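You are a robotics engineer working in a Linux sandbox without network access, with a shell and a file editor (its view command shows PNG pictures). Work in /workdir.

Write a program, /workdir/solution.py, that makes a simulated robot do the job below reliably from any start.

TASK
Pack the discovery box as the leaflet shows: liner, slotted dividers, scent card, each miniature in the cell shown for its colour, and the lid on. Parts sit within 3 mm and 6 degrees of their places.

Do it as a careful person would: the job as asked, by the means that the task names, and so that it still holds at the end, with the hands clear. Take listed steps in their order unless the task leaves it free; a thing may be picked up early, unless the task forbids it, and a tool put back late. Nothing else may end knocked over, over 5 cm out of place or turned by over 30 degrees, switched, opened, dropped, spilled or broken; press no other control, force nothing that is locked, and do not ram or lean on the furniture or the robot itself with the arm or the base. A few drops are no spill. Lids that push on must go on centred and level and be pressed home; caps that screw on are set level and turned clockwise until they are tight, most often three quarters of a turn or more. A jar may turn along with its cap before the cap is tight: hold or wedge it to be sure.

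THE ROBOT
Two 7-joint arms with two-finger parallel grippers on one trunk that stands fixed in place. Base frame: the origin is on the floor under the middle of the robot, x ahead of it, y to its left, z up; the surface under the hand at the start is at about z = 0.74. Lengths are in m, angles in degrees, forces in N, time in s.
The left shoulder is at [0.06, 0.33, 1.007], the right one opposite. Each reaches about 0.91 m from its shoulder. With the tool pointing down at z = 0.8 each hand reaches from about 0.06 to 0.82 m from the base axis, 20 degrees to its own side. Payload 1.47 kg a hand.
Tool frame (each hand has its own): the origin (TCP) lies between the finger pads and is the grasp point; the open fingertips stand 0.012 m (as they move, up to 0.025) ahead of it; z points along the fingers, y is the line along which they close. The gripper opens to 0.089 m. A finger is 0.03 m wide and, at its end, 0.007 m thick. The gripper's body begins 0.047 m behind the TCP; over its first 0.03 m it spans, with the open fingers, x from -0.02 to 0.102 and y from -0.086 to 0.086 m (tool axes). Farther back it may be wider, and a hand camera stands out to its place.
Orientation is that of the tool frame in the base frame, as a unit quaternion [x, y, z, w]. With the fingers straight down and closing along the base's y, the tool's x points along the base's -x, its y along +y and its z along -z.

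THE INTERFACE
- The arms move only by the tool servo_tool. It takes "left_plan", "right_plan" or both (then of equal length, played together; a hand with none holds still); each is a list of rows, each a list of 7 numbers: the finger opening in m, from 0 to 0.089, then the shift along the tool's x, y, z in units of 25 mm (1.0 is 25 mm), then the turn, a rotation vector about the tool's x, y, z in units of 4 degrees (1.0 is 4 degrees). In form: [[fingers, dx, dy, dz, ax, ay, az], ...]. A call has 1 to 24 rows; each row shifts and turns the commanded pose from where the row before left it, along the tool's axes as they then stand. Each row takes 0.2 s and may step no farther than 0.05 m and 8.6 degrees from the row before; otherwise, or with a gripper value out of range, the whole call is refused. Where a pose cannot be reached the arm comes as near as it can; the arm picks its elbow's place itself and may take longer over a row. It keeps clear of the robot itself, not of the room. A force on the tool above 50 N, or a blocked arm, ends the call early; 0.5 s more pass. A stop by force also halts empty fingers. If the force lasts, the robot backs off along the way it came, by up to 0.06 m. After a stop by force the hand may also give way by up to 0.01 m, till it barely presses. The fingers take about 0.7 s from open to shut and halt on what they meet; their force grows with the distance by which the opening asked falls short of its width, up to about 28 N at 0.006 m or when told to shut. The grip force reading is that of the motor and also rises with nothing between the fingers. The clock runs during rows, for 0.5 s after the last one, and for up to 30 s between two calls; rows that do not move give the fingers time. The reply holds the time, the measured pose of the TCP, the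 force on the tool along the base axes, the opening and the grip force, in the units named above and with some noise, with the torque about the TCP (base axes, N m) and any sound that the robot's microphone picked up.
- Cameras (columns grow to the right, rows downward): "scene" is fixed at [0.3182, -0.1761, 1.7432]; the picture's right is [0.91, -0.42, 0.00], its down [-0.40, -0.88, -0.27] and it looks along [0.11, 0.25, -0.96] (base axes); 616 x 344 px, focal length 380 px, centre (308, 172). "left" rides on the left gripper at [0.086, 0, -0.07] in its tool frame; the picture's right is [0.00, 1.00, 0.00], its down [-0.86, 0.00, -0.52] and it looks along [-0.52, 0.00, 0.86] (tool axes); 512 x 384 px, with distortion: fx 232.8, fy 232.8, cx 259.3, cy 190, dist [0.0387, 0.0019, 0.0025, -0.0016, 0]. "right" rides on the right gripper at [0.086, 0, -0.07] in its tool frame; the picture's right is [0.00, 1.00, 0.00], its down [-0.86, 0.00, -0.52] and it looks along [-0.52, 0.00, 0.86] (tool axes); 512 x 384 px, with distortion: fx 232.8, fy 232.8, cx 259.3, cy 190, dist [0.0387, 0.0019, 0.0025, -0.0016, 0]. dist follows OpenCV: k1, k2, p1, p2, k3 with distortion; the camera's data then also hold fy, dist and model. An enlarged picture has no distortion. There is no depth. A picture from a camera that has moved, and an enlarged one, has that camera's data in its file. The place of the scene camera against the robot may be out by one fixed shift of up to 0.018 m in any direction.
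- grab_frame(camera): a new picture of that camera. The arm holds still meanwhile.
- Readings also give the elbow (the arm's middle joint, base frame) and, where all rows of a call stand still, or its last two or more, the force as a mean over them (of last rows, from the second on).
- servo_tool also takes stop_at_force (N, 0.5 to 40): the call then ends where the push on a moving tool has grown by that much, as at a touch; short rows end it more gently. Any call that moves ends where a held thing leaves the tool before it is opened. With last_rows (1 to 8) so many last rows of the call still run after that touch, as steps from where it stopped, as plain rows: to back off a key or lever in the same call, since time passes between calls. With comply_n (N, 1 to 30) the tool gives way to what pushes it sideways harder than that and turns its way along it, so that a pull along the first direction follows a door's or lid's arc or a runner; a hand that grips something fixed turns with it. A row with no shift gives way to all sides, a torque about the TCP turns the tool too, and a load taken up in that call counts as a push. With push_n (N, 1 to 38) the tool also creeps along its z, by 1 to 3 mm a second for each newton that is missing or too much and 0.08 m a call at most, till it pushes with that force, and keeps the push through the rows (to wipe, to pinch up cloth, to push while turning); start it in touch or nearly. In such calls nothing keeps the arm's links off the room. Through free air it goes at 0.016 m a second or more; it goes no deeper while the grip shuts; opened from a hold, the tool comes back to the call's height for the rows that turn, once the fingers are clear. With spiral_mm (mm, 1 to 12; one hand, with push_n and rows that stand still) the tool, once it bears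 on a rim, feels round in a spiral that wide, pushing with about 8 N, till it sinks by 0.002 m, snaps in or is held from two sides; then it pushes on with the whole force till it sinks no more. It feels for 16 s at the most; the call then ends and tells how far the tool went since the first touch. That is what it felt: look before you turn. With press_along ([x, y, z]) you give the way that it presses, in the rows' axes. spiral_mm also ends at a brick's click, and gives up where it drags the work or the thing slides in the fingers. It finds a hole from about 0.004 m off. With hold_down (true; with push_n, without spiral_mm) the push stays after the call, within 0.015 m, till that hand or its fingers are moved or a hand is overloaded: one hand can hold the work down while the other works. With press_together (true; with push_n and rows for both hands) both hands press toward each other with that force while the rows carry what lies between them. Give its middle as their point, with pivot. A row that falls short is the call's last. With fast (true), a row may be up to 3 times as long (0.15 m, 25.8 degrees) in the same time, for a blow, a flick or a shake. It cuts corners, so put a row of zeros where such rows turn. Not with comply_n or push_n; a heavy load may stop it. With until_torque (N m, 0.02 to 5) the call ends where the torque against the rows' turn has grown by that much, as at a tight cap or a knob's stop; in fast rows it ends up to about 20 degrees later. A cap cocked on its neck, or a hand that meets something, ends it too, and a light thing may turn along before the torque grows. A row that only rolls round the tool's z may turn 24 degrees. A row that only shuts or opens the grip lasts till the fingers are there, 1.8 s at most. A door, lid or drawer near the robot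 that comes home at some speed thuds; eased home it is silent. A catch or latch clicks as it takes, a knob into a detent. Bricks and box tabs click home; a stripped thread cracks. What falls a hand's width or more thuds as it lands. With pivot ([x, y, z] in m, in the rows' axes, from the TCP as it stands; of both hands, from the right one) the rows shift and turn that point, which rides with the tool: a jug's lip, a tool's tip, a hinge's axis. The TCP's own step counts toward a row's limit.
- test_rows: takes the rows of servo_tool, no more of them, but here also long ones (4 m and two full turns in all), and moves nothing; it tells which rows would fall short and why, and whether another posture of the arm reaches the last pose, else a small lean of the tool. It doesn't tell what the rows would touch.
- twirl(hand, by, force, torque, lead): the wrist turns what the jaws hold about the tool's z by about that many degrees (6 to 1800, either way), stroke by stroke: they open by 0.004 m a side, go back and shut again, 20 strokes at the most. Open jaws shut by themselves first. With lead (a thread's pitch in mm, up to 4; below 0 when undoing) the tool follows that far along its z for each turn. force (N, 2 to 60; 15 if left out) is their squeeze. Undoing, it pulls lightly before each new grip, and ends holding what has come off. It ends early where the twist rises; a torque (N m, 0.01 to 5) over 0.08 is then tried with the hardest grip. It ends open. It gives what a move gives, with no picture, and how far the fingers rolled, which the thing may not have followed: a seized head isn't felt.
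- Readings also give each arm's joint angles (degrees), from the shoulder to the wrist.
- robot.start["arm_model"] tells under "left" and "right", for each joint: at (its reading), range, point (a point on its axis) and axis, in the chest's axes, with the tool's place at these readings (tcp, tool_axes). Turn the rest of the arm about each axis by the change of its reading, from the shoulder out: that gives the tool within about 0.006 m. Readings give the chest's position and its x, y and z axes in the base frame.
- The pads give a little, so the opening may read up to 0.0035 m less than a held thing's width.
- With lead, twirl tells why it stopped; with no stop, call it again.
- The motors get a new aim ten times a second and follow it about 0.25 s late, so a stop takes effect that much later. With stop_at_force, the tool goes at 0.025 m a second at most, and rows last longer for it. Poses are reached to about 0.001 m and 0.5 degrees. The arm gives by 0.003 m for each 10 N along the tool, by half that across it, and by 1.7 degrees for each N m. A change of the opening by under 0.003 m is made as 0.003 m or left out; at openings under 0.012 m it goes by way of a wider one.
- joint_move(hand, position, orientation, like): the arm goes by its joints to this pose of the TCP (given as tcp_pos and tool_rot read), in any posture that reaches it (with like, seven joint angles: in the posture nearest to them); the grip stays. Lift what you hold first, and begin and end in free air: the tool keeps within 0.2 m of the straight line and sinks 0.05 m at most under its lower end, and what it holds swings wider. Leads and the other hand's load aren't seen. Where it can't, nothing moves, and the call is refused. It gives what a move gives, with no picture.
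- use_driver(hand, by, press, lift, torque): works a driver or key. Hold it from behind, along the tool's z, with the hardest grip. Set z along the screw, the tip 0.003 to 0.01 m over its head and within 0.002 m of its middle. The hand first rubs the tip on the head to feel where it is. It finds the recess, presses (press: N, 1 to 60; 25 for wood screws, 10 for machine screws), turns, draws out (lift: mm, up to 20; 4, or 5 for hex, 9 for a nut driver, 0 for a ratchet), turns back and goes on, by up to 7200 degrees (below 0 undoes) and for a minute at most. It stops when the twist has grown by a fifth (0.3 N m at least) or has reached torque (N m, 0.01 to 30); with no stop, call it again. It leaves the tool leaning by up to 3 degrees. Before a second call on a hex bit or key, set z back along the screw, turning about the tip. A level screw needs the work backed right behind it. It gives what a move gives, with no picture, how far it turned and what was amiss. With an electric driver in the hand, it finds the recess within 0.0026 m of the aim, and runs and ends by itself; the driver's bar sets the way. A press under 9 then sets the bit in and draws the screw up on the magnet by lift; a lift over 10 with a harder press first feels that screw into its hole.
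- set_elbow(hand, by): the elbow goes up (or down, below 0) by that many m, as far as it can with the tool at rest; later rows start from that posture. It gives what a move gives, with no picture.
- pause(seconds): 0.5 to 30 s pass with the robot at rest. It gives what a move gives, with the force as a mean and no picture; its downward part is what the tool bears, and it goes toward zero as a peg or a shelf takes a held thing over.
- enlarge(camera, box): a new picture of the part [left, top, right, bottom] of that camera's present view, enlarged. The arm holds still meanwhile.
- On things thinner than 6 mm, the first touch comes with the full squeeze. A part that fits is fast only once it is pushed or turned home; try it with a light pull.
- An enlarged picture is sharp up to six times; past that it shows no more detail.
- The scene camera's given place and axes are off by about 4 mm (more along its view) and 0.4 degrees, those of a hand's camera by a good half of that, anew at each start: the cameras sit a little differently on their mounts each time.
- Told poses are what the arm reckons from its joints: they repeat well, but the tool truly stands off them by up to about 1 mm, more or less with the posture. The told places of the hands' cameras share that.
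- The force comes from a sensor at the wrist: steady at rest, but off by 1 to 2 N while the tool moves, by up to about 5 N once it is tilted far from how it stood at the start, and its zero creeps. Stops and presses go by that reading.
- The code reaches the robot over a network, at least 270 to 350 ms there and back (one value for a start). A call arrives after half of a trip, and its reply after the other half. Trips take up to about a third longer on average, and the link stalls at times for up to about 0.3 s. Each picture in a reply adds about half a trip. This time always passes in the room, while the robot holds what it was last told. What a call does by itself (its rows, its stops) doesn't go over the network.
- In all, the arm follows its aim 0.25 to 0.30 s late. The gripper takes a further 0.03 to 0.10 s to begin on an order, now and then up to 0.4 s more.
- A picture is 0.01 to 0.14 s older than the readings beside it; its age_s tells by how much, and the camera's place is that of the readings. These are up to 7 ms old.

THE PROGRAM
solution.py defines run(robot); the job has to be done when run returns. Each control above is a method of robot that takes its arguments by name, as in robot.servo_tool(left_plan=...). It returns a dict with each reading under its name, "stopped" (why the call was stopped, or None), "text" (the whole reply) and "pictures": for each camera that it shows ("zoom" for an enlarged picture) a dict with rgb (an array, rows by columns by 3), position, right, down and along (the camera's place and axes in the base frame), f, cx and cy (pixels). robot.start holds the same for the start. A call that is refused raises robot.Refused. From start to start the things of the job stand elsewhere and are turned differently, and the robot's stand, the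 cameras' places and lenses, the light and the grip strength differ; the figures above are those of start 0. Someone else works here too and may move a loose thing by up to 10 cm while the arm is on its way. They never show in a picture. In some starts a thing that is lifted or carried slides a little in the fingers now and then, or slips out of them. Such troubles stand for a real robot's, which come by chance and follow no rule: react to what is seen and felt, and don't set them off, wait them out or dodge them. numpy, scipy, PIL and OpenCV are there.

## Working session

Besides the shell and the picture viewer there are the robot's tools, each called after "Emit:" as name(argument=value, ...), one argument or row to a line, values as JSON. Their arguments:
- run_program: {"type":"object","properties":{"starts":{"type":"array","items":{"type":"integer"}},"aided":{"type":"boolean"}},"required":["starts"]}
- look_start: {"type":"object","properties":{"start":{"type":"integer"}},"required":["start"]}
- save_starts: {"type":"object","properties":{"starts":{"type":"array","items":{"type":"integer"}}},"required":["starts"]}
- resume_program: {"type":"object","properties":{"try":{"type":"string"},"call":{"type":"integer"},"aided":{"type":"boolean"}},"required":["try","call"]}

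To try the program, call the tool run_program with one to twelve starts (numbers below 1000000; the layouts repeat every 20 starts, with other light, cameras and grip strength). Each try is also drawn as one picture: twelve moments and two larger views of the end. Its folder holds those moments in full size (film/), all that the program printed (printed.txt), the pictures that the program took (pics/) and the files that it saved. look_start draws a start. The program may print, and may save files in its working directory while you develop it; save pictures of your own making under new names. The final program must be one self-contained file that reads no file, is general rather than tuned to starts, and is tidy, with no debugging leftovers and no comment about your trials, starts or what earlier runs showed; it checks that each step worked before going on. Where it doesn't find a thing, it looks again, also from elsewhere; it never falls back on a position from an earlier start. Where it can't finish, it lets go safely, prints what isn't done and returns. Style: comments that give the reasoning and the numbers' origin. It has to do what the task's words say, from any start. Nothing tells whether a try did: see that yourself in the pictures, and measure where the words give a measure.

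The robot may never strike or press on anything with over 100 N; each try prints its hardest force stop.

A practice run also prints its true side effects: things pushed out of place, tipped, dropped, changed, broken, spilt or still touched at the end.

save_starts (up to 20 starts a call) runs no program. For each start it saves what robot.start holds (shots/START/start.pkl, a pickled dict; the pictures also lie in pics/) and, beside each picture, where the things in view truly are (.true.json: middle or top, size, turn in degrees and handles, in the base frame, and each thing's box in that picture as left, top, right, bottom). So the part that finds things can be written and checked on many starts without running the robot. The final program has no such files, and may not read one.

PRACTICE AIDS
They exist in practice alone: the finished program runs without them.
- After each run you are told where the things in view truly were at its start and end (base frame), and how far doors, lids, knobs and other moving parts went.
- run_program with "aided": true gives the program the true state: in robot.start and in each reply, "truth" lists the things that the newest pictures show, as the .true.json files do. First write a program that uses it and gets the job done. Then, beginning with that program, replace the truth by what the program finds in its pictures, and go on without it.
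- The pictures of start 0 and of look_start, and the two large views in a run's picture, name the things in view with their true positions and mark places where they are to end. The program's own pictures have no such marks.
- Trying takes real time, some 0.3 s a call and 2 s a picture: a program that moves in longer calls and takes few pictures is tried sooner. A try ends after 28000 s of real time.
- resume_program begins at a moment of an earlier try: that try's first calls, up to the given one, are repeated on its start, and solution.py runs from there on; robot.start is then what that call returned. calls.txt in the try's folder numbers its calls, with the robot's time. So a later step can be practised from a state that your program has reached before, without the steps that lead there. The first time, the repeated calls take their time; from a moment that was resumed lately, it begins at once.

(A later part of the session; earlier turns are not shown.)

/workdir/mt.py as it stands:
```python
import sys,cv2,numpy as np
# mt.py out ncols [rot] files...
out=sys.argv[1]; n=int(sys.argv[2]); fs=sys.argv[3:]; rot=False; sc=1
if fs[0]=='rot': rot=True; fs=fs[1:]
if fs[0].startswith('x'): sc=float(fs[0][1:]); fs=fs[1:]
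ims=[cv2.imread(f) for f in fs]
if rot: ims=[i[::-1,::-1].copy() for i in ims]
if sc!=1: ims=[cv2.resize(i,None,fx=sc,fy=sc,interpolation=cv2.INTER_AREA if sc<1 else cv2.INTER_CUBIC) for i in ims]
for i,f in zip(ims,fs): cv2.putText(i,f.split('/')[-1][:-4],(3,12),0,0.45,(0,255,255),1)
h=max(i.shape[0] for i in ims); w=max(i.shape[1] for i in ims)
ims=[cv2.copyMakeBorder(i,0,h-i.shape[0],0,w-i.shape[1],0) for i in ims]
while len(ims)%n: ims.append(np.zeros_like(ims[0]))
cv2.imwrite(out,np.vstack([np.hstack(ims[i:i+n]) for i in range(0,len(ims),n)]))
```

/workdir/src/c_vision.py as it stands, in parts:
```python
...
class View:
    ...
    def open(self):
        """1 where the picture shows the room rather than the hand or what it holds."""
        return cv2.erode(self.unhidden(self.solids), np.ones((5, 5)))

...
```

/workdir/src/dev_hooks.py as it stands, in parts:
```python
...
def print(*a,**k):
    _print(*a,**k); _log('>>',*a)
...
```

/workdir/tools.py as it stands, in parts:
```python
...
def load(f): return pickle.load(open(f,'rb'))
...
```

```bash
cd /workdir && sed -n 293,520p src/e_job.py
```

```text
                break
        if shape.slotted and slots_show(views, shape, result.pose) < 0:
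            result.pose = result.pose @ shape.upside_down
        return result

    def locate_miniature(self, thing, arms):
        """One view is enough for a miniature that still stands where it stood. Any other is
        sought by its colour, first nearby and then all over the table, in any attitude."""
        if thing.settled:
            arm = self.look_at(thing, arms, 200)
            if arm and self.measure(thing, arm):
                return
            print(f"The {thing.name} is not as it was; looking for it.")
        middle, examined = thing.middle, []
        for attempt in range(3):
            if attempt == 0:
                views, region = self.look_round(middle, 320, 300, 3), (middle[:2] - 190, middle[:2] + 190)
            else:
                views, region = self.overview(40 * attempt - 40), WORKPLACE
            for point in self.blobs(thing, views, region)[:3]:
                if sum(np.linalg.norm(point - old) < 20 for old in examined) < 2:
                    examined.append(point)
                    if self.examine(thing, point):
                        return
        raise Lost(f"the {thing.name} was not found")

    def blobs(self, thing, views, region):
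        """Where a miniature may be by its colour, the likeliest places first. Other parts and
        the leaflet's drawings have such colours too."""
        axes = [np.arange(low, high, 3.0)
                for low, high in zip((*region[0], TABLE), (*region[1], TABLE + 95))]
        points = np.stack(np.meshgrid(*axes, indexing="ij"), -1)
        score = colour_blobs(views, thing.shape.colour, points) if views else 0 * points[..., 0]
        peaks = (score == ndimage.maximum_filter(score, 15)) & (score > 0.03)
        merit = score[peaks] * np.exp(-np.linalg.norm(points[peaks] - thing.middle, axis=1) / 300)
        return [point for point in points[peaks][np.argsort(-merit)]
                if self.table.inset(point) > 0 and self.leaflet.inset(point) < 10
                and all(other.distance(point, other.shape.solids) > 8 for other in self.around(thing))]

    def examine(self, thing, point):
        """Look at a place from three sides and fit the miniature there, if it is there. In a
        cell too little of it shows for a fit, but the cell tells its pose."""
        views, colour = self.look_round(point, 210, 55, 3), thing.shape.colour
        if len(views) < 3:
            return False
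        cells = [self.liner.pose @ upright(*cell) for cell in CELLS if self.base is self.liner]
        found = [T for T in cells if cap_shows(views, colour, T) > 0.7]
        if not found:
            result = fit_fallen(views, thing.shape, point)
            if result.merit < 0.56 or cap_shows(views, colour, result.pose) < 0.5:
                return False
            found = [result.pose]
        thing.pose = found[0]
        thing.settled = tilt_of(thing.pose) < 5 and self.box.inset(thing.middle) < 0
        return True

    def calibrate(self, arm):
        """A hand's camera sits up to 6 mm off its told place. Views of one thing from several
        sides, upright and leaning, only agree once that is allowed for."""
        def ease(thing):  # the box's rounded, glossy rim is the hardest to measure
            return (sum(cost < 1 for cost, _ in self.viewpoints(thing.middle, arm, 250))
                    - 8 * (thing is self.box))
        for thing in sorted((self.liner, self.lid, self.box), key=ease, reverse=True):
            views, used = [self.locate(thing, [arm])], [arm.aim]
            for lean in (0, 0, 55, 55):
                cost, *view = cheapest((60 * cost - min(difference(T, old)[1] for old in used), T)
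                                       for cost, T in self.viewpoints(thing.middle, arm, 250, [lean]))
                if cost < 30:
                    self.go(arm, *view)
                    used += view
                    views.append(self.picture(arm, thing.corners(12)))
            result = fit_mount(views, thing.shape, thing.pose)
            if result:
                arm.mount_error, thing.pose = result
                return
        raise Trouble(f"the {arm.side} camera could not be calibrated")

    def read_leaflet(self):
        """The colours of the nine cells, row by row from the card, out of the drawing "from above"."""
        shape = self.leaflet.shape
        for yaw, lean in ((0, 75), (15, 68), (-15, 68), (0, 55)):
            middle = apply(self.leaflet.pose, shape.drawn(0, 0))
            heading = yaw_of(self.leaflet.pose) - 90 + yaw
            arm = min(self.arms, key=lambda a: self.strain(a, a.looking_at(middle, 300, heading, lean)))
            self.go(arm, arm.looking_at(middle, 300, heading, lean))
            view = arm.picture(middle + corners_of(np.zeros((2, 3)), 45))
            frame = fit([view], shape, self.leaflet.pose, (4, 4, 1, 0.3, 0.3, 1),
                        upright(*middle, yaw_of(self.leaflet.pose)))
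            # Each dot is a cap 14 wide; the paper beside the drawing is the reference for white.
            spots = [[shape.drawn(x + dx, y - Liner.offset + dy) for dx in (-2, 2) for dy in (-2, 2)]
                     for x, y in CELLS]
            paper = [[shape.drawn(x, y) for x in (-75, 75) for y in (-30, 30)]]
            rgb = np.median(view.sample(view.smooth, apply(frame.pose, spots + paper)), 1)
            hsv = cv2.cvtColor((1.2 * rgb[None, :9] / rgb[9]).astype(np.float32), cv2.COLOR_RGB2HSV)
            match = np.array([likeness(hsv[0], colour) for colour in SCENTS]).T
            cells, colours = optimize.linear_sum_assignment(-match)
            if frame.matched > 0.7 and np.sort(match[cells, colours])[1] > 0.5:
                self.leaflet.pose = frame.pose
                return [SCENTS[k] for k in colours]
        raise Trouble("the leaflet could not be read")

    def view_of_load(self, arm):
        """A picture of as much of the load as the fingers leave to be seen."""
        corners = apply(arm.load.local, corners_of(arm.load.shape.extent, 6))
        return arm.picture(apply(arm.pose, [*corners[corners[:, 0] > -30], (0, 0, 10)]))

    def measure_held(self, arm, view, doubtful):
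        """Fit the load, which may have slid or turned between the pads. Where it does not stand
        out from what lies behind it, a second picture with another background settles it."""
        thing, view.solids = arm.load, arm.solids()
        spread = np.array([1.2, 0.6, 1.2, 0.3, 1.2, 2.5 if thing.shape.symmetry == 4 else 0.4])
        pads = pose((0, 0, finger_tip(arm.gap) - 6))
        best = fit([view], thing.shape, thing.pose, spread, arm.pose @ pads)
        if best.matched < 0.88 or doubtful:
            mount = inverse(arm.pose) @ view.pose
            arm.move(min((upright(x, y, 10) @ arm.aim for x in (-85, 85) for y in (-85, 85)),
                         key=lambda T: self.strain(arm, T)))
            view.pose, view.solids = arm.pose @ mount, arm.solids()
            views = [view, self.view_of_load(arm)]
            best, wider = (fit(views, thing.shape, thing.pose, spread * scale, arm.pose @ pads)
                           for scale in (1, (3, 1, 3, 1, 4, 2)))
            best = wider if wider.matched > best.matched + 0.07 else best
        if best.matched < 0.55:
            raise Trouble(f"the {thing.name} does not sit in the fingers as it should")
        thing.pose = best.pose

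    def measure_base(self, arm):
        """Fit the box or liner from where the hand is. Returns the view, or None if it has gone."""
        view = self.picture(arm, self.base.corners(6))
        view.solids += [solid for thing in self.things if thing.carrier is self.base
                        for solid in thing.solids()]
        result = fit([view], self.base.shape, self.base.pose, (1.5, 1.5, 0.7, 0.5, 0.5, 0.8))
        if result.matched > 0.6:
            self.base.pose = result.pose
            return view
        return None


class Planner(Lookout):
    """Choosing the arm, the grip and the way round in which a part goes into its seat."""

    def best_seat(self, arm, shape, grip, seat):
        """The easiest of a seat's equal turns for a grip, as (strain, turned seat)."""
        options = []
        for k in range(shape.symmetry):
            turned = seat @ upright(yaw=360 * k / shape.symmetry)
            cost = self.strain(arm, self.base.pose @ turned @ grip)
            if isinstance(shape, Miniature):
                # Next to the card there is room only for fingers that close along it.
                across = abs((turned @ grip)[1, 1])
                cost += np.inf if seat[1, 3] > 30 and across > 0.3 else across * (1 - across) * 4
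            options.append((cost, turned))
        return cheapest(options)

    def direct_plans(self, thing, T, seat):
        """All ways to take a thing from T to a seat in one go, as (cost, arm, grip). A lean adds
        reach, but beyond 20 degrees the fingers would not clear the cells."""
        for arm, lean in itertools.product(self.arms, thing.shape.leans[:3]):
            for grip in thing.shape.grips(lean):
                cost = self.effort(arm, thing, T, grip)
                if cost < np.inf:
                    yield cost + self.best_seat(arm, thing.shape, grip, seat)[0] + (lean / 10) ** 2, arm, grip

    def free_spots(self, thing, count):
        """Places of bare wood with room for a thing and the fingers; those first that both arms
        reach well."""
        room = np.linalg.norm(np.ptp(thing.shape.extent, axis=0)) / 2 + 22
        spots = self.bare[self.table.inset(self.bare) > room]
        for other in self.around(thing):
            spots = spots[other.inset(spots) < -room]
        chosen = []
        for spot in spots[np.argsort(np.linalg.norm(spots - (450, 0, TABLE), axis=1))]:
            if len(chosen) < count and all(np.linalg.norm(spot - other) > 60 for other in chosen):
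                chosen.append(spot)
        return chosen

    def relay_plans(self, thing, grips, attitudes, onward):
        """Ways to set a thing down on a free spot for a new grip, as (cost, arm, grip, place).
        onward(place) is what the rest will cost from there."""
        picks = sorted(((self.effort(arm, thing, thing.pose, grip) + extra, arm, grip)
                        for arm in self.arms for extra, grip in grips), key=lambda pick: pick[0])
        for spot, heading in itertools.product(self.free_spots(thing, 10), range(0, 360, 45)):
            for equals in attitudes:
                places = [upright(*spot, heading) @ attitude for attitude in equals]
                cost, *plan = cheapest((cost + self.effort(arm, thing, place, grip), arm, grip, place)
                                       for cost, arm, grip in picks[:24] if cost < np.inf
                                       for place in places)
                if cost < np.inf:
                    yield cost + onward(places[0]), *plan

    def second_grips(self, shape, grip):
        """The grips by which the other hand can take over a plate that is held by `grip`."""
        return [other for other in shape.grips(0, (0, -20, 20))
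                if hands_fit(grip, shape.span(grip) + 8, other, 16)]

    def meetings(self, giver, taker):
        """Ways for the taker to get the giver's plate, as (cost, giver's pose, taker's pose). The
        hands meet in front of the robot, each pointing away from its own side."""
        shape, held = giver.load.shape, inverse(giver.load.local)
        for grip in self.second_grips(shape, held):
            apart = unit(grip[:3, 2] - held[:3, 2])
            aligned = np.eye(4)
            aligned[:3, :3] = Rotation.align_vectors([giver.mirror * Y], [apart])[0].as_matrix()
            for yaw, pitch in itertools.product(range(-60, 61, 30), range(0, 360, 20)):
                T = (upright(450, 0, TABLE + 210, yaw) @ pose(turn=(0, pitch, 0)) @ aligned
                     @ pose(-shape.extent.mean(0)))
                hands = (giver, T @ held), (taker, T @ grip)
                yield (sum(self.strain(arm, tool) + (1 + tool[2, 2]) ** 2 for arm, tool in hands)
                       + abs(grip[0, 3]) / 20 + abs(yaw) / 100, T @ held, T @ grip)

    def plan(self, thing, seat):
        """Which arm takes a thing by which grip, and the place on the table where it has to be
        set down for a new grip (None if it can go straight to its seat)."""
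        shape = thing.shape
        if thing in self.plates and thing.carrier is None:
            plans = [(self.effort(arm, thing, thing.pose, grip)
                      + (self.best_seat(arm, shape, grip, seat)[0] if shape.suits(grip) else 3), arm, grip, None)
                     for grip in shape.fallen_grips() if shape.suits(grip) or self.second_grips(shape, grip)
                     for arm in self.arms]
        elif isinstance(shape, Miniature) and tilt_of(thing.pose) > 12:
            # It is stood up at once if a grip allows that, else first laid down a better way round.
            def onward(place):
                return 0 if tilt_of(place) < 1 else 4 + min(
                    self.effort(arm, thing, place, grip) for arm in self.arms
                    for grip in shape.fallen_grips() if grip[2, 2] < -0.5)
            plans = list(self.relay_plans(
                thing, [(0, grip) for grip in shape.fallen_grips()],
                [[np.eye(4)], [shape.lying @ upright(yaw=90 * k) for k in range(4)]], onward))
```

```bash
cd /workdir && cat lg.py; wc -l runs/023_start316/log.txt; cat runs/023_start316/printed.txt | cut -c1-200 | head -60
```

```text
import sys,re
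# lg.py run pattern before after
L=open(f'runs/{sys.argv[1]}/log.txt').read().split('\n'); pat=re.compile(sys.argv[2]); b,a=int(sys.argv[3]),int(sys.argv[4]); w=int(sys.argv[5]) if len(sys.argv)>5 else 190
keep=sorted({j for i,l in enumerate(L) if pat.search(l) for j in range(max(i-b,0),min(i+a+1,len(L)))})
last=-1
for j in keep:
    if j!=last+1: print('--',j)
    l=re.sub(r' +',' ',L[j]).replace('miniature','min').replace('the commanded pose is now the measured one','')
    if 'fallen' in l: l=re.sub(r'd=\[.*?\]','',l)
    print(l[:w]); last=j
437 runs/023_start316/log.txt
Trouble: the first black divider slipped out of the fingers.
Trouble: the second black divider does not sit in the fingers as it should.
Trouble: the second black divider does not go in.
Trouble: the second black divider does not sit in the fingers as it should.
Trouble: the second black divider does not sit in the fingers as it should.
Trouble: the second black divider does not sit in the fingers as it should.
Trouble: the second black divider does not sit in the fingers as it should.
Trouble: the second black divider does not go in.
Trouble: the second black divider slipped out of the fingers.
Not done: the second black divider could not be packed. Not packed: second black divider, first yellow divider, second yellow divider, scent card, red miniature, orange miniature, yellow miniature, gr
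```

```bash
cd /workdir && cat src/dev_hooks.py | head -110; cat drop3.py
```

```text
# ======================= development hooks (not part of the final program)
import pickle, os, time as _time
_N=[0]; _LOG=[]
def _log(*a):
    with open('log.txt','a') as f: _print(*a,file=f)
_print=print
def print(*a,**k):
    _print(*a,**k); _log('>>',*a)
def overlay(view,shape,T,im=None):
    if im is None: im=view.rgb[:,:,::-1].copy()
    e=Edges(view,shape,T,1.5)
    if e.count:
        sc=max(0.5,2*e.pixel)
        off,found=e.nearest(sc)
        for u,o,f in zip(view.project(e.points),off,found):
            cv2.circle(im,tuple((u*16).astype(int).tolist()),12,(0,255,0) if f and abs(o)<0.6*sc else (255,0,255),-1,cv2.LINE_AA,4)
    return im
def fmt(T): return f'[{T[0,3]:.1f} {T[1,3]:.1f} {T[2,3]:.1f} yaw {yaw_of(T):.1f} tilt {min(tilt_of(T),180-tilt_of(T)):.1f}]' if T is not None else 'None'
def fmt6(D): return np.round(np.r_[D[:3,3],turn_of(D)],2).tolist()
_CALL=[0]; _DEPTH=[0]; _TRUTH=[None]
def _flush(): pass
def _save(kind,r,views,shape,guess,spread,pivot,note=''):
    _N[0]+=1; nm=type(shape).__name__; pv=guess if pivot is None else pivot
    if r.pose is None: return
    _log(f'   {kind}{_N[0]:03d} {nm} m={r.matched:.2f} n={r.count:.0f} {fmt(r.pose)} d={fmt6(inverse(pv)@r.pose@inverse(guess)@pv)} {note}')
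    os.makedirs('fits',exist_ok=True)
    if kind=='fallen': nm='Fallen'
    cv2.imwrite(f'fits/{_N[0]:03d}_{nm}.jpg',np.hstack([overlay(v,shape,r.pose) for v in views[-3:]]),[1,88])
    attrs={k:v for k,v in vars(shape).items() if k in('length','colour')}; attrs['n']=len(getattr(shape,'plates',[]))
    pickle.dump(dict(views=[dict(rgb=cv2.imencode('.jpg',v.rgb,[1,97,cv2.IMWRITE_JPEG_SAMPLING_FACTOR,cv2.IMWRITE_JPEG_SAMPLING_FACTOR_444])[1],focal=v.focal,centre=v.centre,told=v.told,pose=v.pose,solids=v.solids,wood=v.wood) for v in views],shape=type(shape).__name__,attrs=attrs,guess=guess,spread=spread,pivot=pivot,result=r.pose,matched=r.matched,truth=_TRUTH[0]),open(f'fits/{_N[0]:03d}_{nm}.pkl','wb'))
def _outer(f,after):
    def g(*a,**k):
        _DEPTH[0]+=1
        try: r=f(*a,**k)
        finally: _DEPTH[0]-=1
        if not _DEPTH[0]: after(r,*a,**k)
        return r
    return g
def _tr(shape):
    return [f"TRUE {t['centre']} yaw {t['yaw']} tilt {t['tilt']}" for t in (_TRUTH[0] or []) if t['name']==getattr(shape,'colour','')+' miniature']
fit=_outer(fit,lambda r,views,shape,guess,spread,pivot=None,thorough=True:_save('fit',r,views,shape,guess,spread,pivot))
fit_turned=_outer(fit_turned,lambda r,views,shape,guesses,spread,pivot=None:_save('fit',r,views,shape,min(guesses,key=lambda g:difference(g,r.pose)[1]),spread,pivot))
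fit_fallen=_outer(fit_fallen,lambda r,views,shape,point:_save('fallen',r,views,shape,pose(point),None,None,f'mid {apply(r.pose,(0,0,28)).round(0)} axis {r.pose[:3,2].round(2)} {_tr(shape)}'))
fit_mount=_outer(fit_mount,lambda r,views,shape,guess:_log(f'   mount {len(views)}',(fmt6(r[0])[:3],fmt(r[1])) if r else None))
def _loose(r,space,shape,seeds):
    _save('loose',r,space.views,shape,r.pose,None,None,f'merit {r.merit:.2f} mid {apply(r.pose,shape.extent.mean(0)).round(0)} slots {slots_show(space.views,shape,r.pose) if shape.slotted else 0:.2f}')
fit_loose=_outer(fit_loose,_loose)
_feel=Arm.feel_to
def feel_to(self,goal,force,step):
    f0=self.force; z0=self.aim[2,3]; r=_feel(self,goal,force,step)
    _log(f'   feel {self.side[0]} {z0:.0f}>{goal[2,3]:.0f} short={r:.1f} err={np.round(self.pose[:3,3]-goal[:3,3],1).tolist()} dF={np.round(self.force-f0,1).tolist()} gap={self.gap:.1f} c{_CALL[0]}')
    return r
Arm.feel_to=feel_to
_spot=TableMap.spot
def spot(self,shape,allowed,turns):
    _flush(); T,s=_spot(self,shape,allowed,turns); _log(f'   spot {type(shape).__name__} {getattr(shape,"colour","")} {s:.2f} {fmt(T)}'); return T,s
TableMap.spot=spot
def _trace(name):
    f=getattr(Packer,name)
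    def g(self,*a,**k):
        _flush()
        _log(name,*[x.name if isinstance(x,Thing) else x.side if isinstance(x,Arm) else '' for x in a],f'c{_CALL[0]}',*[f'j={[round(j) for j in x.joints]} {fmt(x.pose)}' for x in a if isinstance(x,Arm)])
        try: return f(self,*a,**k)
        finally: _flush()
    setattr(Packer,name,g)
for _n in _TRACE if '_TRACE' in globals() else ('overview','locate','locate_miniature','locate_fallen','examine_fallen','hand_over','examine','calibrate','read_leaflet','pick','set_down','put_aside','pack','press','line_up','check_cells','check_lid'):
    if hasattr(Packer,_n): _trace(_n)
_plan=Packer.plan
def plan(self,thing,seat):
    t=_time.process_time(); a,g,p=_plan(self,thing,seat)
    _log(f'   plan {a.side} span {thing.shape.span(g)} tool {fmt(thing.pose@g)} effort {self.effort(a,thing,thing.pose,g):.1f} place {fmt(p)} {_time.process_time()-t:.0f}s'); return a,g,p
Packer.plan=plan
_blobs=Packer.blobs
def blobs(self,*a):
    r=_blobs(self,*a); _log('   blobs',np.round(r[:4]).tolist()); return r
Packer.blobs=blobs
class _Spy:
    def __init__(s,r): s._r=r; s.start=r.start; s.Refused=r.Refused
    def __getattr__(s,n):
        f=getattr(s._r,n)
        def g(**k):
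            r=f(**k); _CALL[0]+=1
            if r.get('truth'): _TRUTH[0]=r['truth']
            if r.get('stopped') and 'as much as was asked' not in r['stopped']: _log(f'   STOP c{_CALL[0]}',r['stopped'][:200],r['left_tcp_pos'],r['right_tcp_pos'],r['left_finger_gap'],r['right_finger_gap'])
            if n=='joint_move': _log('   joint_move',r[k['hand']+'_joint angles'],r[k['hand']+'_tcp_pos'],f'c{_CALL[0]}')
            for l in r.get('text','').split('\n'):
                if 'sound' in l or 'heard' in l or 'microphone' in l: _log(f'   SOUND c{_CALL[0]}',l[:120])
            return r
        return g
_run=run
def run(robot):
    t0=_time.time()
    try: _run(_Spy(robot))
    except Exception:
        import traceback; print(traceback.format_exc()[-900:])
    finally: _flush(); _log(f'real {_time.time()-t0:.0f}s cpu {_time.process_time():.0f}s')


_cap=cap_shows
def cap_shows(views,colour,T):
    r=_cap(views,colour,T)
    if r>0.25: _log(f'   cap {colour} {r:.2f}')
    return r


# ======================= practice: drop things on purpose
def _drop(self,arm,seat,rng,frac=None):
    th=arm.load
    cost,turned=self.best_seat(arm,th.shape,inverse(th.local),seat)
    foot=self.base.pose@turned; goal=raised(foot,TABLE+72-foot[2,3])@inverse(th.local)
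    for o in self.arms:
        if o is not arm: self.park(o)
    poses=[]; start=arm.aim; roll=arm.joints[6]
    for g in [raised(T,max(CARRY-T[2,3],0)) for T in (arm.aim,goal)]+[goal@pose(th.shape.peek)]:
        more,roll=arm.path(start,g,roll,30); poses+=more; start=g
    k=int(rng.integers(1,len(poses))); k0=k; n=len(poses)
    w=arm.gap; arm.load=None
    try:
        if k>20: arm.play(poses[:k-20]); poses=poses[k-20:]; k=20
        rows=[]; before=arm.aim
        for i,T in enumerate(poses[:k+3]):
            st=inverse(before)@T; rows.append([float(v) for v in (0 if i<k else (w+14)/1000,*st[:3,3]/25,*turn_of(st)/4)]); before=T
        arm.reading=arm.robot.servo_tool(**{arm.side+'_plan':rows}); arm.aim=arm.pose; arm.grip(w+14); arm.move(raised(arm.aim,20)); arm.grip(0)
    finally: arm.load=th
    _log(f'DROP {th.name} at {fmt(arm.pose)} k={k0}/{n}')
    arm.check_load()

_D={'done':set()}
def _state(self,name,thing,seat):
    pickle.dump(dict(name=thing.name,seat=seat,call=_CALL[0],last=thing.pose,base=self.base.name,table=(self.table.pose,self.table.shape.extent),bare=self.bare,mounts=[a.mount_error for a in self.arms],things={t.name:(t.pose,getattr(t.carrier,'name',None)) for t in self.things if t.known},start=self.left.robot.start),open(name,'wb'))
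_insert=Packer.insert
def insert(self,arm,seat):
    th=arm.load; rng=_D.setdefault('rng',np.random.default_rng(int(abs(self.box.pose[0,3])*1000)))
    if th.name not in _D['done']:
        _D['done'].add(th.name)
        if rng.random()<ODDS.get(type(th.shape).__name__ if th.shape is not CARD else 'Card',0):
            try: _drop(self,arm,seat,rng)
            finally: _state(self,f'state{_CALL[0]}.pkl',th,seat)
    return _insert(self,arm,seat)
Packer.insert=insert
_pack=Packer.pack
def pack(self,thing,seat):
    if isinstance(thing.shape,Miniature) and 'Miniature' not in ODDS: return
    if thing.shape is CARD:
        try: return _pack(self,thing,seat)
        except Lost as e: print('card given up',e); return
    return _pack(self,thing,seat)
Packer.pack=pack
_cc=Packer.check_cells
Packer.check_cells=lambda self,c:_cc(self,c) if 'Miniature' in ODDS else None
_ef=Packer.examine_fallen
def examine_fallen(self,thing,*a):
    r=_ef(self,thing,*a)
    _log('   TRUE',[(t['centre'],t['yaw'],t['tilt']) for t in _TRUTH[0] or [] if t['name'].split()[-2:]==thing.name.split()[-2:] or (thing.name in('lid','liner') and thing.name in t['name'])])
    return r
Packer.examine_fallen=examine_fallen
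ODDS=dict(Plate=0.8,Card=0.6,Liner=0.5,Lid=1)
```

```bash
cd /workdir && grep -n "first black\|second black\|TRUE\|Trouble" runs/023_start316/log.txt | head -30 | cut -c1-200
```

```text
49:pack first black divider  c73
55:pick left first black divider  c75 j=[-13, 10, 32, 118, -7, 54, -7] [529.0 177.2 904.3 yaw 149.9 tilt 0.3]
58:DROP first black divider at [503.8 5.2 925.8 yaw 111.4 tilt 1.0] k=8/15
59:>> Trouble: the first black divider slipped out of the fingers.
60:locate_fallen first black divider  c83
61:examine_fallen first black divider   c83
64:   TRUE [([0.457, 0.077, 0.765], -76.0, 90), ([0.47, 0.192, 0.77], -85.0, 0)]
66:pick left first black divider  c98 j=[-34, -30, 41, 166, 100, 58, -130] [399.4 176.7 888.7 yaw 119.9 tilt 54.8]
89:pack second black divider  c140
95:pick left second black divider  c144 j=[-95, -23, 106, 117, 26, 59, -31] [524.8 179.3 904.2 yaw 150.0 tilt 0.3]
108:>> Trouble: the second black divider does not sit in the fingers as it should.
184:>> Trouble: the second black divider does not go in.
220:>> Trouble: the second black divider does not sit in the fingers as it should.
275:>> Trouble: the second black divider does not sit in the fingers as it should.
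315:>> Trouble: the second black divider does not sit in the fingers as it should.
328:>> Trouble: the second black divider does not sit in the fingers as it should.
415:>> Trouble: the second black divider does not go in.
435:>> Trouble: the second black divider slipped out of the fingers.
436:>> Not done: the second black divider could not be packed. Not packed: second black divider, first yellow divider, second yellow divider, scent card, red miniature, orange miniature, yellow miniat
```

```bash
cd /workdir && sed -n 49,135p runs/023_start316/log.txt | sed 's/  */ /g' | cut -c1-170
```

```text
pack first black divider c73
locate rack c73
 spot Rack 1.55 [496.0 200.0 740.0 yaw -84.0 tilt 0.0]
 fit009 Rack m=1.00 n=465 [501.4 194.2 741.4 yaw -84.8 tilt 0.9] d=[6.37, 4.73, 0.41, 0.84, -0.36, -0.81] 
 fit010 Plate m=1.00 n=92 [441.2 188.8 752.5 yaw -84.7 tilt 0.7] d=[-0.01, -0.15, -0.05, -0.23, -0.06, 0.13] 
 plan left span 2 tool [440.7 189.1 802.9 yaw 95.3 tilt 0.7] effort 0.1 place None 0s
pick left first black divider c75 j=[-13, 10, 32, 118, -7, 54, -7] [529.0 177.2 904.3 yaw 149.9 tilt 0.3]
 feel l 835>803 short=0.0 err=[-0.4, 0.0, 0.7] dF=[0.2, 0.3, -0.2] gap=10.8 c77
 feel l 803>823 short=0.0 err=[-0.6, 0.1, 1.0] dF=[-0.3, 0.0, -0.2] gap=2.0 c79
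DROP first black divider at [503.8 5.2 925.8 yaw 111.4 tilt 1.0] k=8/15
>> Trouble: the first black divider slipped out of the fingers.
locate_fallen first black divider c83
examine_fallen first black divider c83
 loose011 Plate m=0.95 n=148 [474.6 82.0 765.0 yaw -166.9 tilt 89.7] d=[0.0, 0.0, 0.0, -0.0, -0.0, 0.0] merit 1.07 mid [457. 78. 765.] slots 1.87
 loose012 Plate m=0.95 n=156 [439.6 72.7 765.8 yaw -166.1 tilt 90.0] d=[0.0, -0.0, -0.0, 0.0, 0.0, -0.0] merit 1.07 mid [457. 77. 766.] slots -3.33
 TRUE [([0.457, 0.077, 0.765], -76.0, 90), ([0.47, 0.192, 0.77], -85.0, 0)]
 plan left span 36 tool [458.7 70.6 799.0 yaw 103.9 tilt 29.2] effort 0.9 place None 0s
pick left first black divider c98 j=[-34, -30, 41, 166, 100, 58, -130] [399.4 176.7 888.7 yaw 119.9 tilt 54.8]
 feel l 838>799 short=0.0 err=[0.6, 0.7, 0.6] dF=[0.1, 0.4, -0.2] gap=45.2 c102
 feel l 799>796 short=0.0 err=[0.5, 1.1, 0.9] dF=[0.0, 0.1, 0.1] gap=45.2 c103
 feel l 796>816 short=0.0 err=[0.3, 0.0, 0.5] dF=[-0.2, -0.4, -0.3] gap=36.4 c105
hand_over left c105 j=[-89, -21, 116, 136, 79, 39, -111] [459.4 68.7 816.0 yaw 104.0 tilt 29.2]
 fit013 Plate m=0.94 n=105 [475.9 82.9 875.7 yaw 14.1 tilt 89.5] d=[-0.97, -0.82, -1.62, 0.0, -0.85, 0.83] 
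 feel r 1005>973 short=0.0 err=[0.2, 1.0, 0.1] dF=[-0.4, -0.2, 0.3] gap=15.6 c111
line_up right c114 j=[12, -9, 14, 135, 62, 49, -15] [430.3 -22.5 972.7 yaw 179.2 tilt 45.2]
 fit014 Liner m=1.00 n=208 [491.7 -9.9 746.2 yaw -67.9 tilt 1.1] d=[0.25, -0.8, 0.42, 0.17, 0.03, 0.18] 
 fit015 Plate m=0.85 n=138 [507.8 -4.2 812.9 yaw 112.1 tilt 1.2] d=[-1.08, -0.71, -0.27, -0.1, 0.07, -0.07] 
 fit016 Plate m=0.88 n=117 [422.1 -87.7 823.1 yaw 112.0 tilt 1.7] d=[-0.5, -0.58, -0.28, -0.1, 1.94, -0.04] 
 fit017 Plate m=0.88 n=117 [422.0 -87.5 823.5 yaw 112.0 tilt 1.8] d=[-0.45, -0.54, -0.62, -0.09, 2.1, -0.07] 
 feel r 840>831 short=2.5 err=[1.5, -0.7, 2.4] dF=[0.2, 0.4, 1.0] gap=2.0 c125
 feel r 833>841 short=0.0 err=[-0.6, 0.2, -0.2] dF=[0.2, -0.4, -0.9] gap=2.0 c126
line_up right c126 j=[18, 24, 19, 108, -14, 50, -68] [514.6 -21.4 840.6 yaw -67.7 tilt 2.6]
 fit018 Liner m=1.00 n=210 [491.8 -9.7 746.3 yaw -68.0 tilt 1.1] d=[-0.16, 0.17, 0.12, 0.05, 0.03, -0.03] 
 fit019 Plate m=0.89 n=138 [506.2 -4.9 810.8 yaw 111.8 tilt 2.2] d=[-0.46, -0.03, -0.08, -0.05, -1.6, 0.12] 
 fit020 Plate m=0.84 n=138 [420.8 -89.8 820.8 yaw 111.8 tilt 2.2] d=[-0.63, -0.36, 0.1, -0.08, -1.52, 0.09] 
 fit021 Plate m=0.85 n=138 [421.0 -90.1 820.1 yaw 111.8 tilt 2.4] d=[-0.73, -0.37, 0.77, -0.08, -1.84, 0.1] 
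 feel r 840>831 short=0.0 err=[0.0, -0.2, 0.4] dF=[-0.3, 0.0, 0.1] gap=2.0 c135
 feel r 831>801 short=0.0 err=[0.3, -0.6, -0.0] dF=[0.4, -0.4, -0.4] gap=2.0 c136
 feel r 801>791 short=4.5 err=[0.5, -0.4, 4.5] dF=[-0.2, 0.4, 0.8] gap=2.0 c137
 fit022 Liner m=1.00 n=156 [492.4 -9.5 746.5 yaw -67.7 tilt 1.2] d=[0.07, 0.6, 0.14, 0.05, -0.02, 0.25] 
pack second black divider c140
locate rack c140
 spot Rack 1.36 [501.4 192.2 740.0 yaw -84.8 tilt 0.0]
 fit023 Rack m=0.99 n=373 [501.2 194.3 741.4 yaw -84.7 tilt 0.9] d=[-2.18, -0.01, 0.38, 0.79, -0.32, 0.12] 
 fit024 Plate m=1.00 n=92 [471.0 191.5 752.9 yaw -84.6 tilt 0.4] d=[0.04, -0.02, -0.07, -0.73, -0.06, 0.1] 
 plan left span 2 tool [470.9 191.9 803.4 yaw 95.4 tilt 0.4] effort 0.1 place None 0s
pick left second black divider c144 j=[-95, -23, 106, 117, 26, 59, -31] [524.8 179.3 904.2 yaw 150.0 tilt 0.3]
 feel l 834>803 short=0.0 err=[-0.3, -0.4, -0.5] dF=[0.2, 0.2, -0.5] gap=11.2 c146
 feel l 803>823 short=0.0 err=[-0.6, 0.6, -1.0] dF=[-0.1, -0.1, -0.3] gap=2.0 c148
line_up left c148 j=[-48, 16, 66, 135, -23, 40, -50] [470.3 192.5 822.4 yaw 95.3 tilt 0.3]
 fit025 Liner m=0.99 n=183 [493.3 -9.5 746.4 yaw -67.8 tilt 1.2] d=[0.33, 0.82, -0.09, -0.09, -0.13, -0.06] 
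 fit026 Plate m=0.91 n=96 [477.4 -15.3 811.1 yaw -67.7 tilt 1.0] d=[0.01, -0.11, -0.08, -0.17, -0.16, -0.15] 
 feel l 839>830 short=6.0 err=[0.2, 0.6, 6.0] dF=[-0.1, 0.0, 1.0] gap=2.0 c155
 feel l 836>840 short=0.0 err=[-0.2, 0.1, -0.2] dF=[-0.1, 0.2, -1.3] gap=2.0 c156
line_up left c156 j=[-8, 33, 54, 110, -35, 53, -5] [476.9 -15.0 839.7 yaw 112.1 tilt 1.5]
 fit027 Liner m=0.99 n=190 [493.5 -9.5 746.4 yaw -67.8 tilt 1.2] d=[0.02, 0.21, -0.01, 0.01, -0.01, -0.03] 
 fit028 Plate m=0.85 n=115 [478.4 -16.0 812.2 yaw -67.6 tilt 1.1] d=[-0.0, -0.81, -0.05, -0.05, -0.17, -0.04] 
 fit029 Plate m=0.54 n=100 [563.8 69.9 822.4 yaw -67.6 tilt 1.1] d=[0.04, -0.71, 0.03, -0.02, -0.26, -0.12] 
 fit030 Plate m=0.53 n=102 [563.3 69.8 822.3 yaw -67.8 tilt 1.0] d=[0.07, -0.23, 0.04, -0.05, -0.32, 0.15] 
>> Trouble: the second black divider does not sit in the fingers as it should.
line_up left c161 j=[-16, 34, 53, 102, -32, 59, -19] [562.0 69.5 872.2 yaw 112.2 tilt 1.3]
 fit031 Liner m=1.00 n=188 [493.4 -9.6 746.7 yaw -67.8 tilt 1.3] d=[0.15, -0.14, 0.29, 0.07, -0.07, -0.01] 
 fit032 Plate m=0.94 n=104 [478.5 -16.2 812.0 yaw -67.7 tilt 1.2] d=[-0.05, -0.53, -0.11, -0.09, 0.13, -0.01] 
 feel l 839>830 short=5.7 err=[0.5, -0.4, 5.8] dF=[0.1, 0.4, 0.8] gap=2.0 c168
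 feel l 836>840 short=0.0 err=[-0.4, 0.3, -0.2] dF=[0.0, -0.4, -0.7] gap=2.0 c169
line_up left c169 j=[-7, 33, 53, 110, -34, 53, -5] [476.5 -16.1 839.8 yaw 111.8 tilt 1.5]
 fit033 Liner m=0.99 n=190 [493.5 -9.9 746.5 yaw -67.9 tilt 1.3] d=[0.24, -0.01, -0.14, -0.07, -0.06, -0.04] 
 fit034 Plate m=0.85 n=116 [477.7 -15.5 811.3 yaw -68.1 tilt 1.3] d=[-0.13, -0.31, -0.11, -0.13, -0.15, 0.01] 
 fit035 Plate m=0.70 n=116 [562.3 69.9 821.3 yaw -68.0 tilt 1.2] d=[-0.22, 0.01, 0.07, -0.08, -0.19, -0.08] 
 fit036 Plate m=0.68 n=117 [562.2 70.1 820.5 yaw -67.9 tilt 1.2] d=[-0.5, 0.06, 0.94, -0.07, -0.08, -0.13] 
 feel l 839>830 short=0.0 err=[0.3, 0.2, 0.5] dF=[0.4, -0.1, -0.4] gap=2.0 c178
 feel l 830>800 short=2.8 err=[1.2, -0.3, 2.8] dF=[-0.4, 0.2, 0.7] gap=2.0 c179
 feel l 803>840 short=0.0 err=[0.0, -0.6, -0.0] dF=[0.1, 0.0, -0.9] gap=2.0 c180
line_up left c180 j=[-6, 33, 52, 109, -34, 53, -6] [477.8 -17.2 840.0 yaw 111.9 tilt 1.4]
 fit037 Liner m=0.99 n=184 [494.8 -10.8 746.5 yaw -68.2 tilt 1.2] d=[1.31, 0.8, -0.11, -0.05, 0.08, -0.34] 
 fit038 Plate m=0.74 n=116 [478.6 -17.8 811.7 yaw -68.1 tilt 1.6] d=[1.34, -0.1, 0.26, -0.09, 0.43, 0.1] 
 fit039 Plate m=0.85 n=116 [563.9 68.2 821.2 yaw -68.2 tilt 1.7] d=[2.0, -0.1, 0.88, -0.08, -1.88, 0.24] 
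 fit040 Plate m=0.85 n=116 [563.9 68.2 821.4 yaw -68.3 tilt 1.8] d=[2.06, -0.14, 0.72, -0.09, -2.03, 0.31] 
 feel l 840>831 short=10.1 err=[-0.0, -1.0, 10.1] dF=[0.2, -1.3, -2.4] gap=2.0 c189
 feel l 841>841 short=0.0 err=[-0.2, 0.5, -0.7] dF=[-0.2, -0.3, -1.6] gap=2.0 c190
line_up left c190 j=[-8, 32, 53, 112, -34, 50, -6] [476.8 -16.0 840.0 yaw 111.6 tilt 2.9]
 fit041 Liner m=0.99 n=190 [495.2 -11.0 746.5 yaw -68.7 tilt 1.2] d=[0.41, 0.31, 0.07, 0.01, 0.01, -0.52] 
 fit042 Plate m=0.86 n=116 [479.2 -15.8 811.3 yaw -68.0 tilt 1.2] d=[-0.33, -0.37, -0.01, 0.24, -0.0, 0.06] 
 fit043 Plate m=0.87 n=116 [564.5 69.7 821.7 yaw -68.0 tilt 1.3] d=[-0.28, -0.38, 0.06, 0.33, 0.01, 0.12] 
 fit044 Plate m=0.87 n=116 [564.5 69.9 820.8 yaw -68.0 tilt 1.3] d=[-0.56, -0.41, 0.95, 0.31, 0.13, 0.13] 
 feel l 841>831 short=10.4 err=[0.1, -0.2, 10.4] dF=[0.6, 0.1, -2.8] gap=2.0 c199
 feel l 841>841 short=0.0 err=[0.0, -0.1, 0.4] dF=[-0.1, 0.1, -0.6] gap=2.0 c200
```

```bash
cd /workdir && sed -n 1,48p runs/023_start316/log.txt | sed 's/  */ /g' | cut -c1-150 | grep -v "spot Min"; python3 - <<'E'
import pickle
d=pickle.load(open('runs/023_start316/fits/025_Liner.pkl','rb'))
for t in d['truth']: print(t['name'],t['centre'],t.get('yaw'),t.get('tilt'),t.get('size'))
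E
python3 mt.py v/a.png 2 runs/023_start316/fits/025_Liner.jpg runs/023_start316/fits/026_Plate.jpg runs/023_start316/fits/029_Plate.jpg runs/023_start316/fits/037_Liner.jpg
```

```text
overview c4
 spot Leaflet 0.89 [752.0 -16.0 740.0 yaw -88.0 tilt 0.0]
 spot Lid 0.75 [458.0 -184.0 740.0 yaw 8.0 tilt 0.0]
 spot Box 0.94 [498.0 -8.0 740.0 yaw 20.0 tilt 0.0]
 spot Rack 0.93 [504.0 192.0 740.0 yaw -84.0 tilt 0.0]
 spot Liner 0.83 [656.0 212.0 740.0 yaw 4.0 tilt 0.0]
read_leaflet c17
 fit001 Leaflet m=0.96 n=106 [746.9 -14.2 742.4 yaw -87.6 tilt 0.1] d=[-2.16, -4.41, 1.49, -0.03, -0.04, 0.35] 
 joint_move [-14.2, -39.6, -0.1, 135.7, -0.2, 83.9, -14.4] [0.3296, -0.3996, 1.0601] c21
 fit002 Leaflet m=1.00 n=106 [749.2 -13.3 744.8 yaw -87.4 tilt 0.2] d=[-2.99, -1.43, 3.53, -0.2, 0.1, 0.62] 
calibrate right c23 j=[36, 29, -23, 140, -6, -56, 13] [623.3 -165.0 905.2 yaw -163.4 tilt 68.1]
locate lid c23
 spot Lid 0.97 [456.5 -181.5 740.0 yaw 6.0 tilt 0.0]
 fit003 Lid m=1.00 n=258 [458.9 -182.0 739.3 yaw 96.7 tilt 1.4] d=[-0.8, -2.35, -1.71, -1.35, -0.12, 0.69] 
 mount 5 ([0.27, 4.01, 0.02], '[456.3 -184.3 741.1 yaw 96.7 tilt 0.0]')
calibrate left c37 j=[37, -51, -32, 134, -24, 91, 14] [329.8 400.3 1059.8 yaw 179.9 tilt 0.5]
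locate liner c37
 joint_move [-14.5, -39.7, 0.0, 135.8, -0.1, 83.8, -14.3] [0.3296, -0.4, 1.0598] c39
 spot Liner 0.68 [656.5 212.5 740.0 yaw 4.0 tilt 0.0]
 fit004 Liner m=1.00 n=214 [655.2 213.8 738.3 yaw -174.6 tilt 0.4] d=[1.2, -1.42, -2.73, 0.37, 0.12, 1.39] 
 mount 5 ([0.89, 1.96, -1.63], '[653.8 213.4 740.8 yaw -174.6 tilt 0.0]')
locate box c52
 joint_move [-14.2, -39.4, -0.4, 135.6, -0.1, 84.0, -14.6] [0.33, 0.4003, 1.06] c54
 spot Box 0.91 [486.5 -5.5 740.0 yaw 22.0 tilt 0.0]
 fit005 Box m=1.00 n=231 [494.9 -8.7 742.3 yaw 111.9 tilt 0.9] d=[-6.1, -6.61, 1.27, -0.75, 0.51, -0.14] 
pack liner c56
locate liner c56
 spot Liner 0.77 [654.3 213.9 740.0 yaw -174.6 tilt 0.0]
 fit006 Liner m=1.00 n=214 [653.8 213.3 740.6 yaw -174.6 tilt 0.3] d=[0.54, 0.53, -0.45, 0.29, 0.04, -0.02] 
 plan left span 6.0 tool [602.5 208.7 794.1 yaw 95.4 tilt 0.3] effort 0.6 place None 0s
pick left liner c58 j=[-9, 39, 30, 76, -19, 70, -7] [679.4 196.7 912.9 yaw 149.9 tilt 0.2]
 feel l 834>794 short=0.0 err=[0.3, -0.3, -1.2] dF=[0.3, 0.2, 0.1] gap=14.8 c60
 feel l 794>814 short=0.0 err=[-0.2, 0.8, -0.3] dF=[-0.1, -0.1, -0.4] gap=6.0 c62
line_up left c62 j=[-22, 34, 39, 106, -27, 49, -55] [602.3 209.5 813.8 yaw 95.3 tilt 0.5]
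 fit007 Box m=0.99 n=215 [495.1 -8.3 742.3 yaw 111.9 tilt 1.0] d=[0.26, -0.35, 0.04, -0.08, -0.02, 0.02] 
 fit008 Liner m=1.00 n=105 [455.1 -23.6 809.9 yaw -68.4 tilt 1.0] d=[-0.08, -0.14, 0.02, -0.05, 0.01, 0.08] 
 feel l 828>819 short=0.0 err=[0.3, 0.3, -0.6] dF=[0.0, -0.1, 0.0] gap=6.0 c69
 feel l 819>803 short=0.0 err=[0.0, -0.1, -0.0] dF=[0.0, -0.2, -0.1] gap=6.0 c70
 feel l 803>793 short=6.3 err=[0.5, 0.2, 6.3] dF=[0.1, -0.2, 1.2] gap=6.0 c71
discovery box [0.494, -0.008, 0.757] 112.0 1 [0.117, 0.123, 0.03]
grooved liner [0.495, -0.008, 0.766] -68.0 1 [0.109, 0.115, 0.04]
black divider [0.508, -0.003, 0.764] 112.0 1 [0.102, 0.002, 0.036]
yellow divider [0.5, 0.194, 0.77] -85.0 0 [0.102, 0.002, 0.036]
black divider [0.477, -0.015, 0.829] -68.0 1 [0.102, 0.002, 0.036]
yellow divider [0.53, 0.197, 0.77] -85.0 0 [0.102, 0.002, 0.036]
scent card [0.56, 0.2, 0.773] -85.0 0 [0.085, 0.001, 0.058]
red miniature [0.606, -0.293, 0.768] 67.0 0 [0.029, 0.029, 0.056]
orange miniature [0.701, -0.356, 0.768] 1.0 0 [0.029, 0.029, 0.056]
yellow miniature [0.646, 0.085, 0.768] 54.0 0 [0.029, 0.029, 0.056]
green miniature [0.568, -0.131, 0.77] -8.0 0 [0.029, 0.029, 0.056]
teal miniature [0.581, -0.455, 0.768] 137.0 0 [0.029, 0.029, 0.056]
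blue miniature [0.607, -0.038, 0.77] -170.0 0 [0.029, 0.029, 0.056]
purple miniature [0.404, -0.381, 0.768] 106.0 0 [0.029, 0.029, 0.056]
pink miniature [0.761, -0.371, 0.768] 123.0 0 [0.029, 0.029, 0.056]
white miniature [0.545, -0.317, 0.768] 97.0 0 [0.029, 0.029, 0.056]
```

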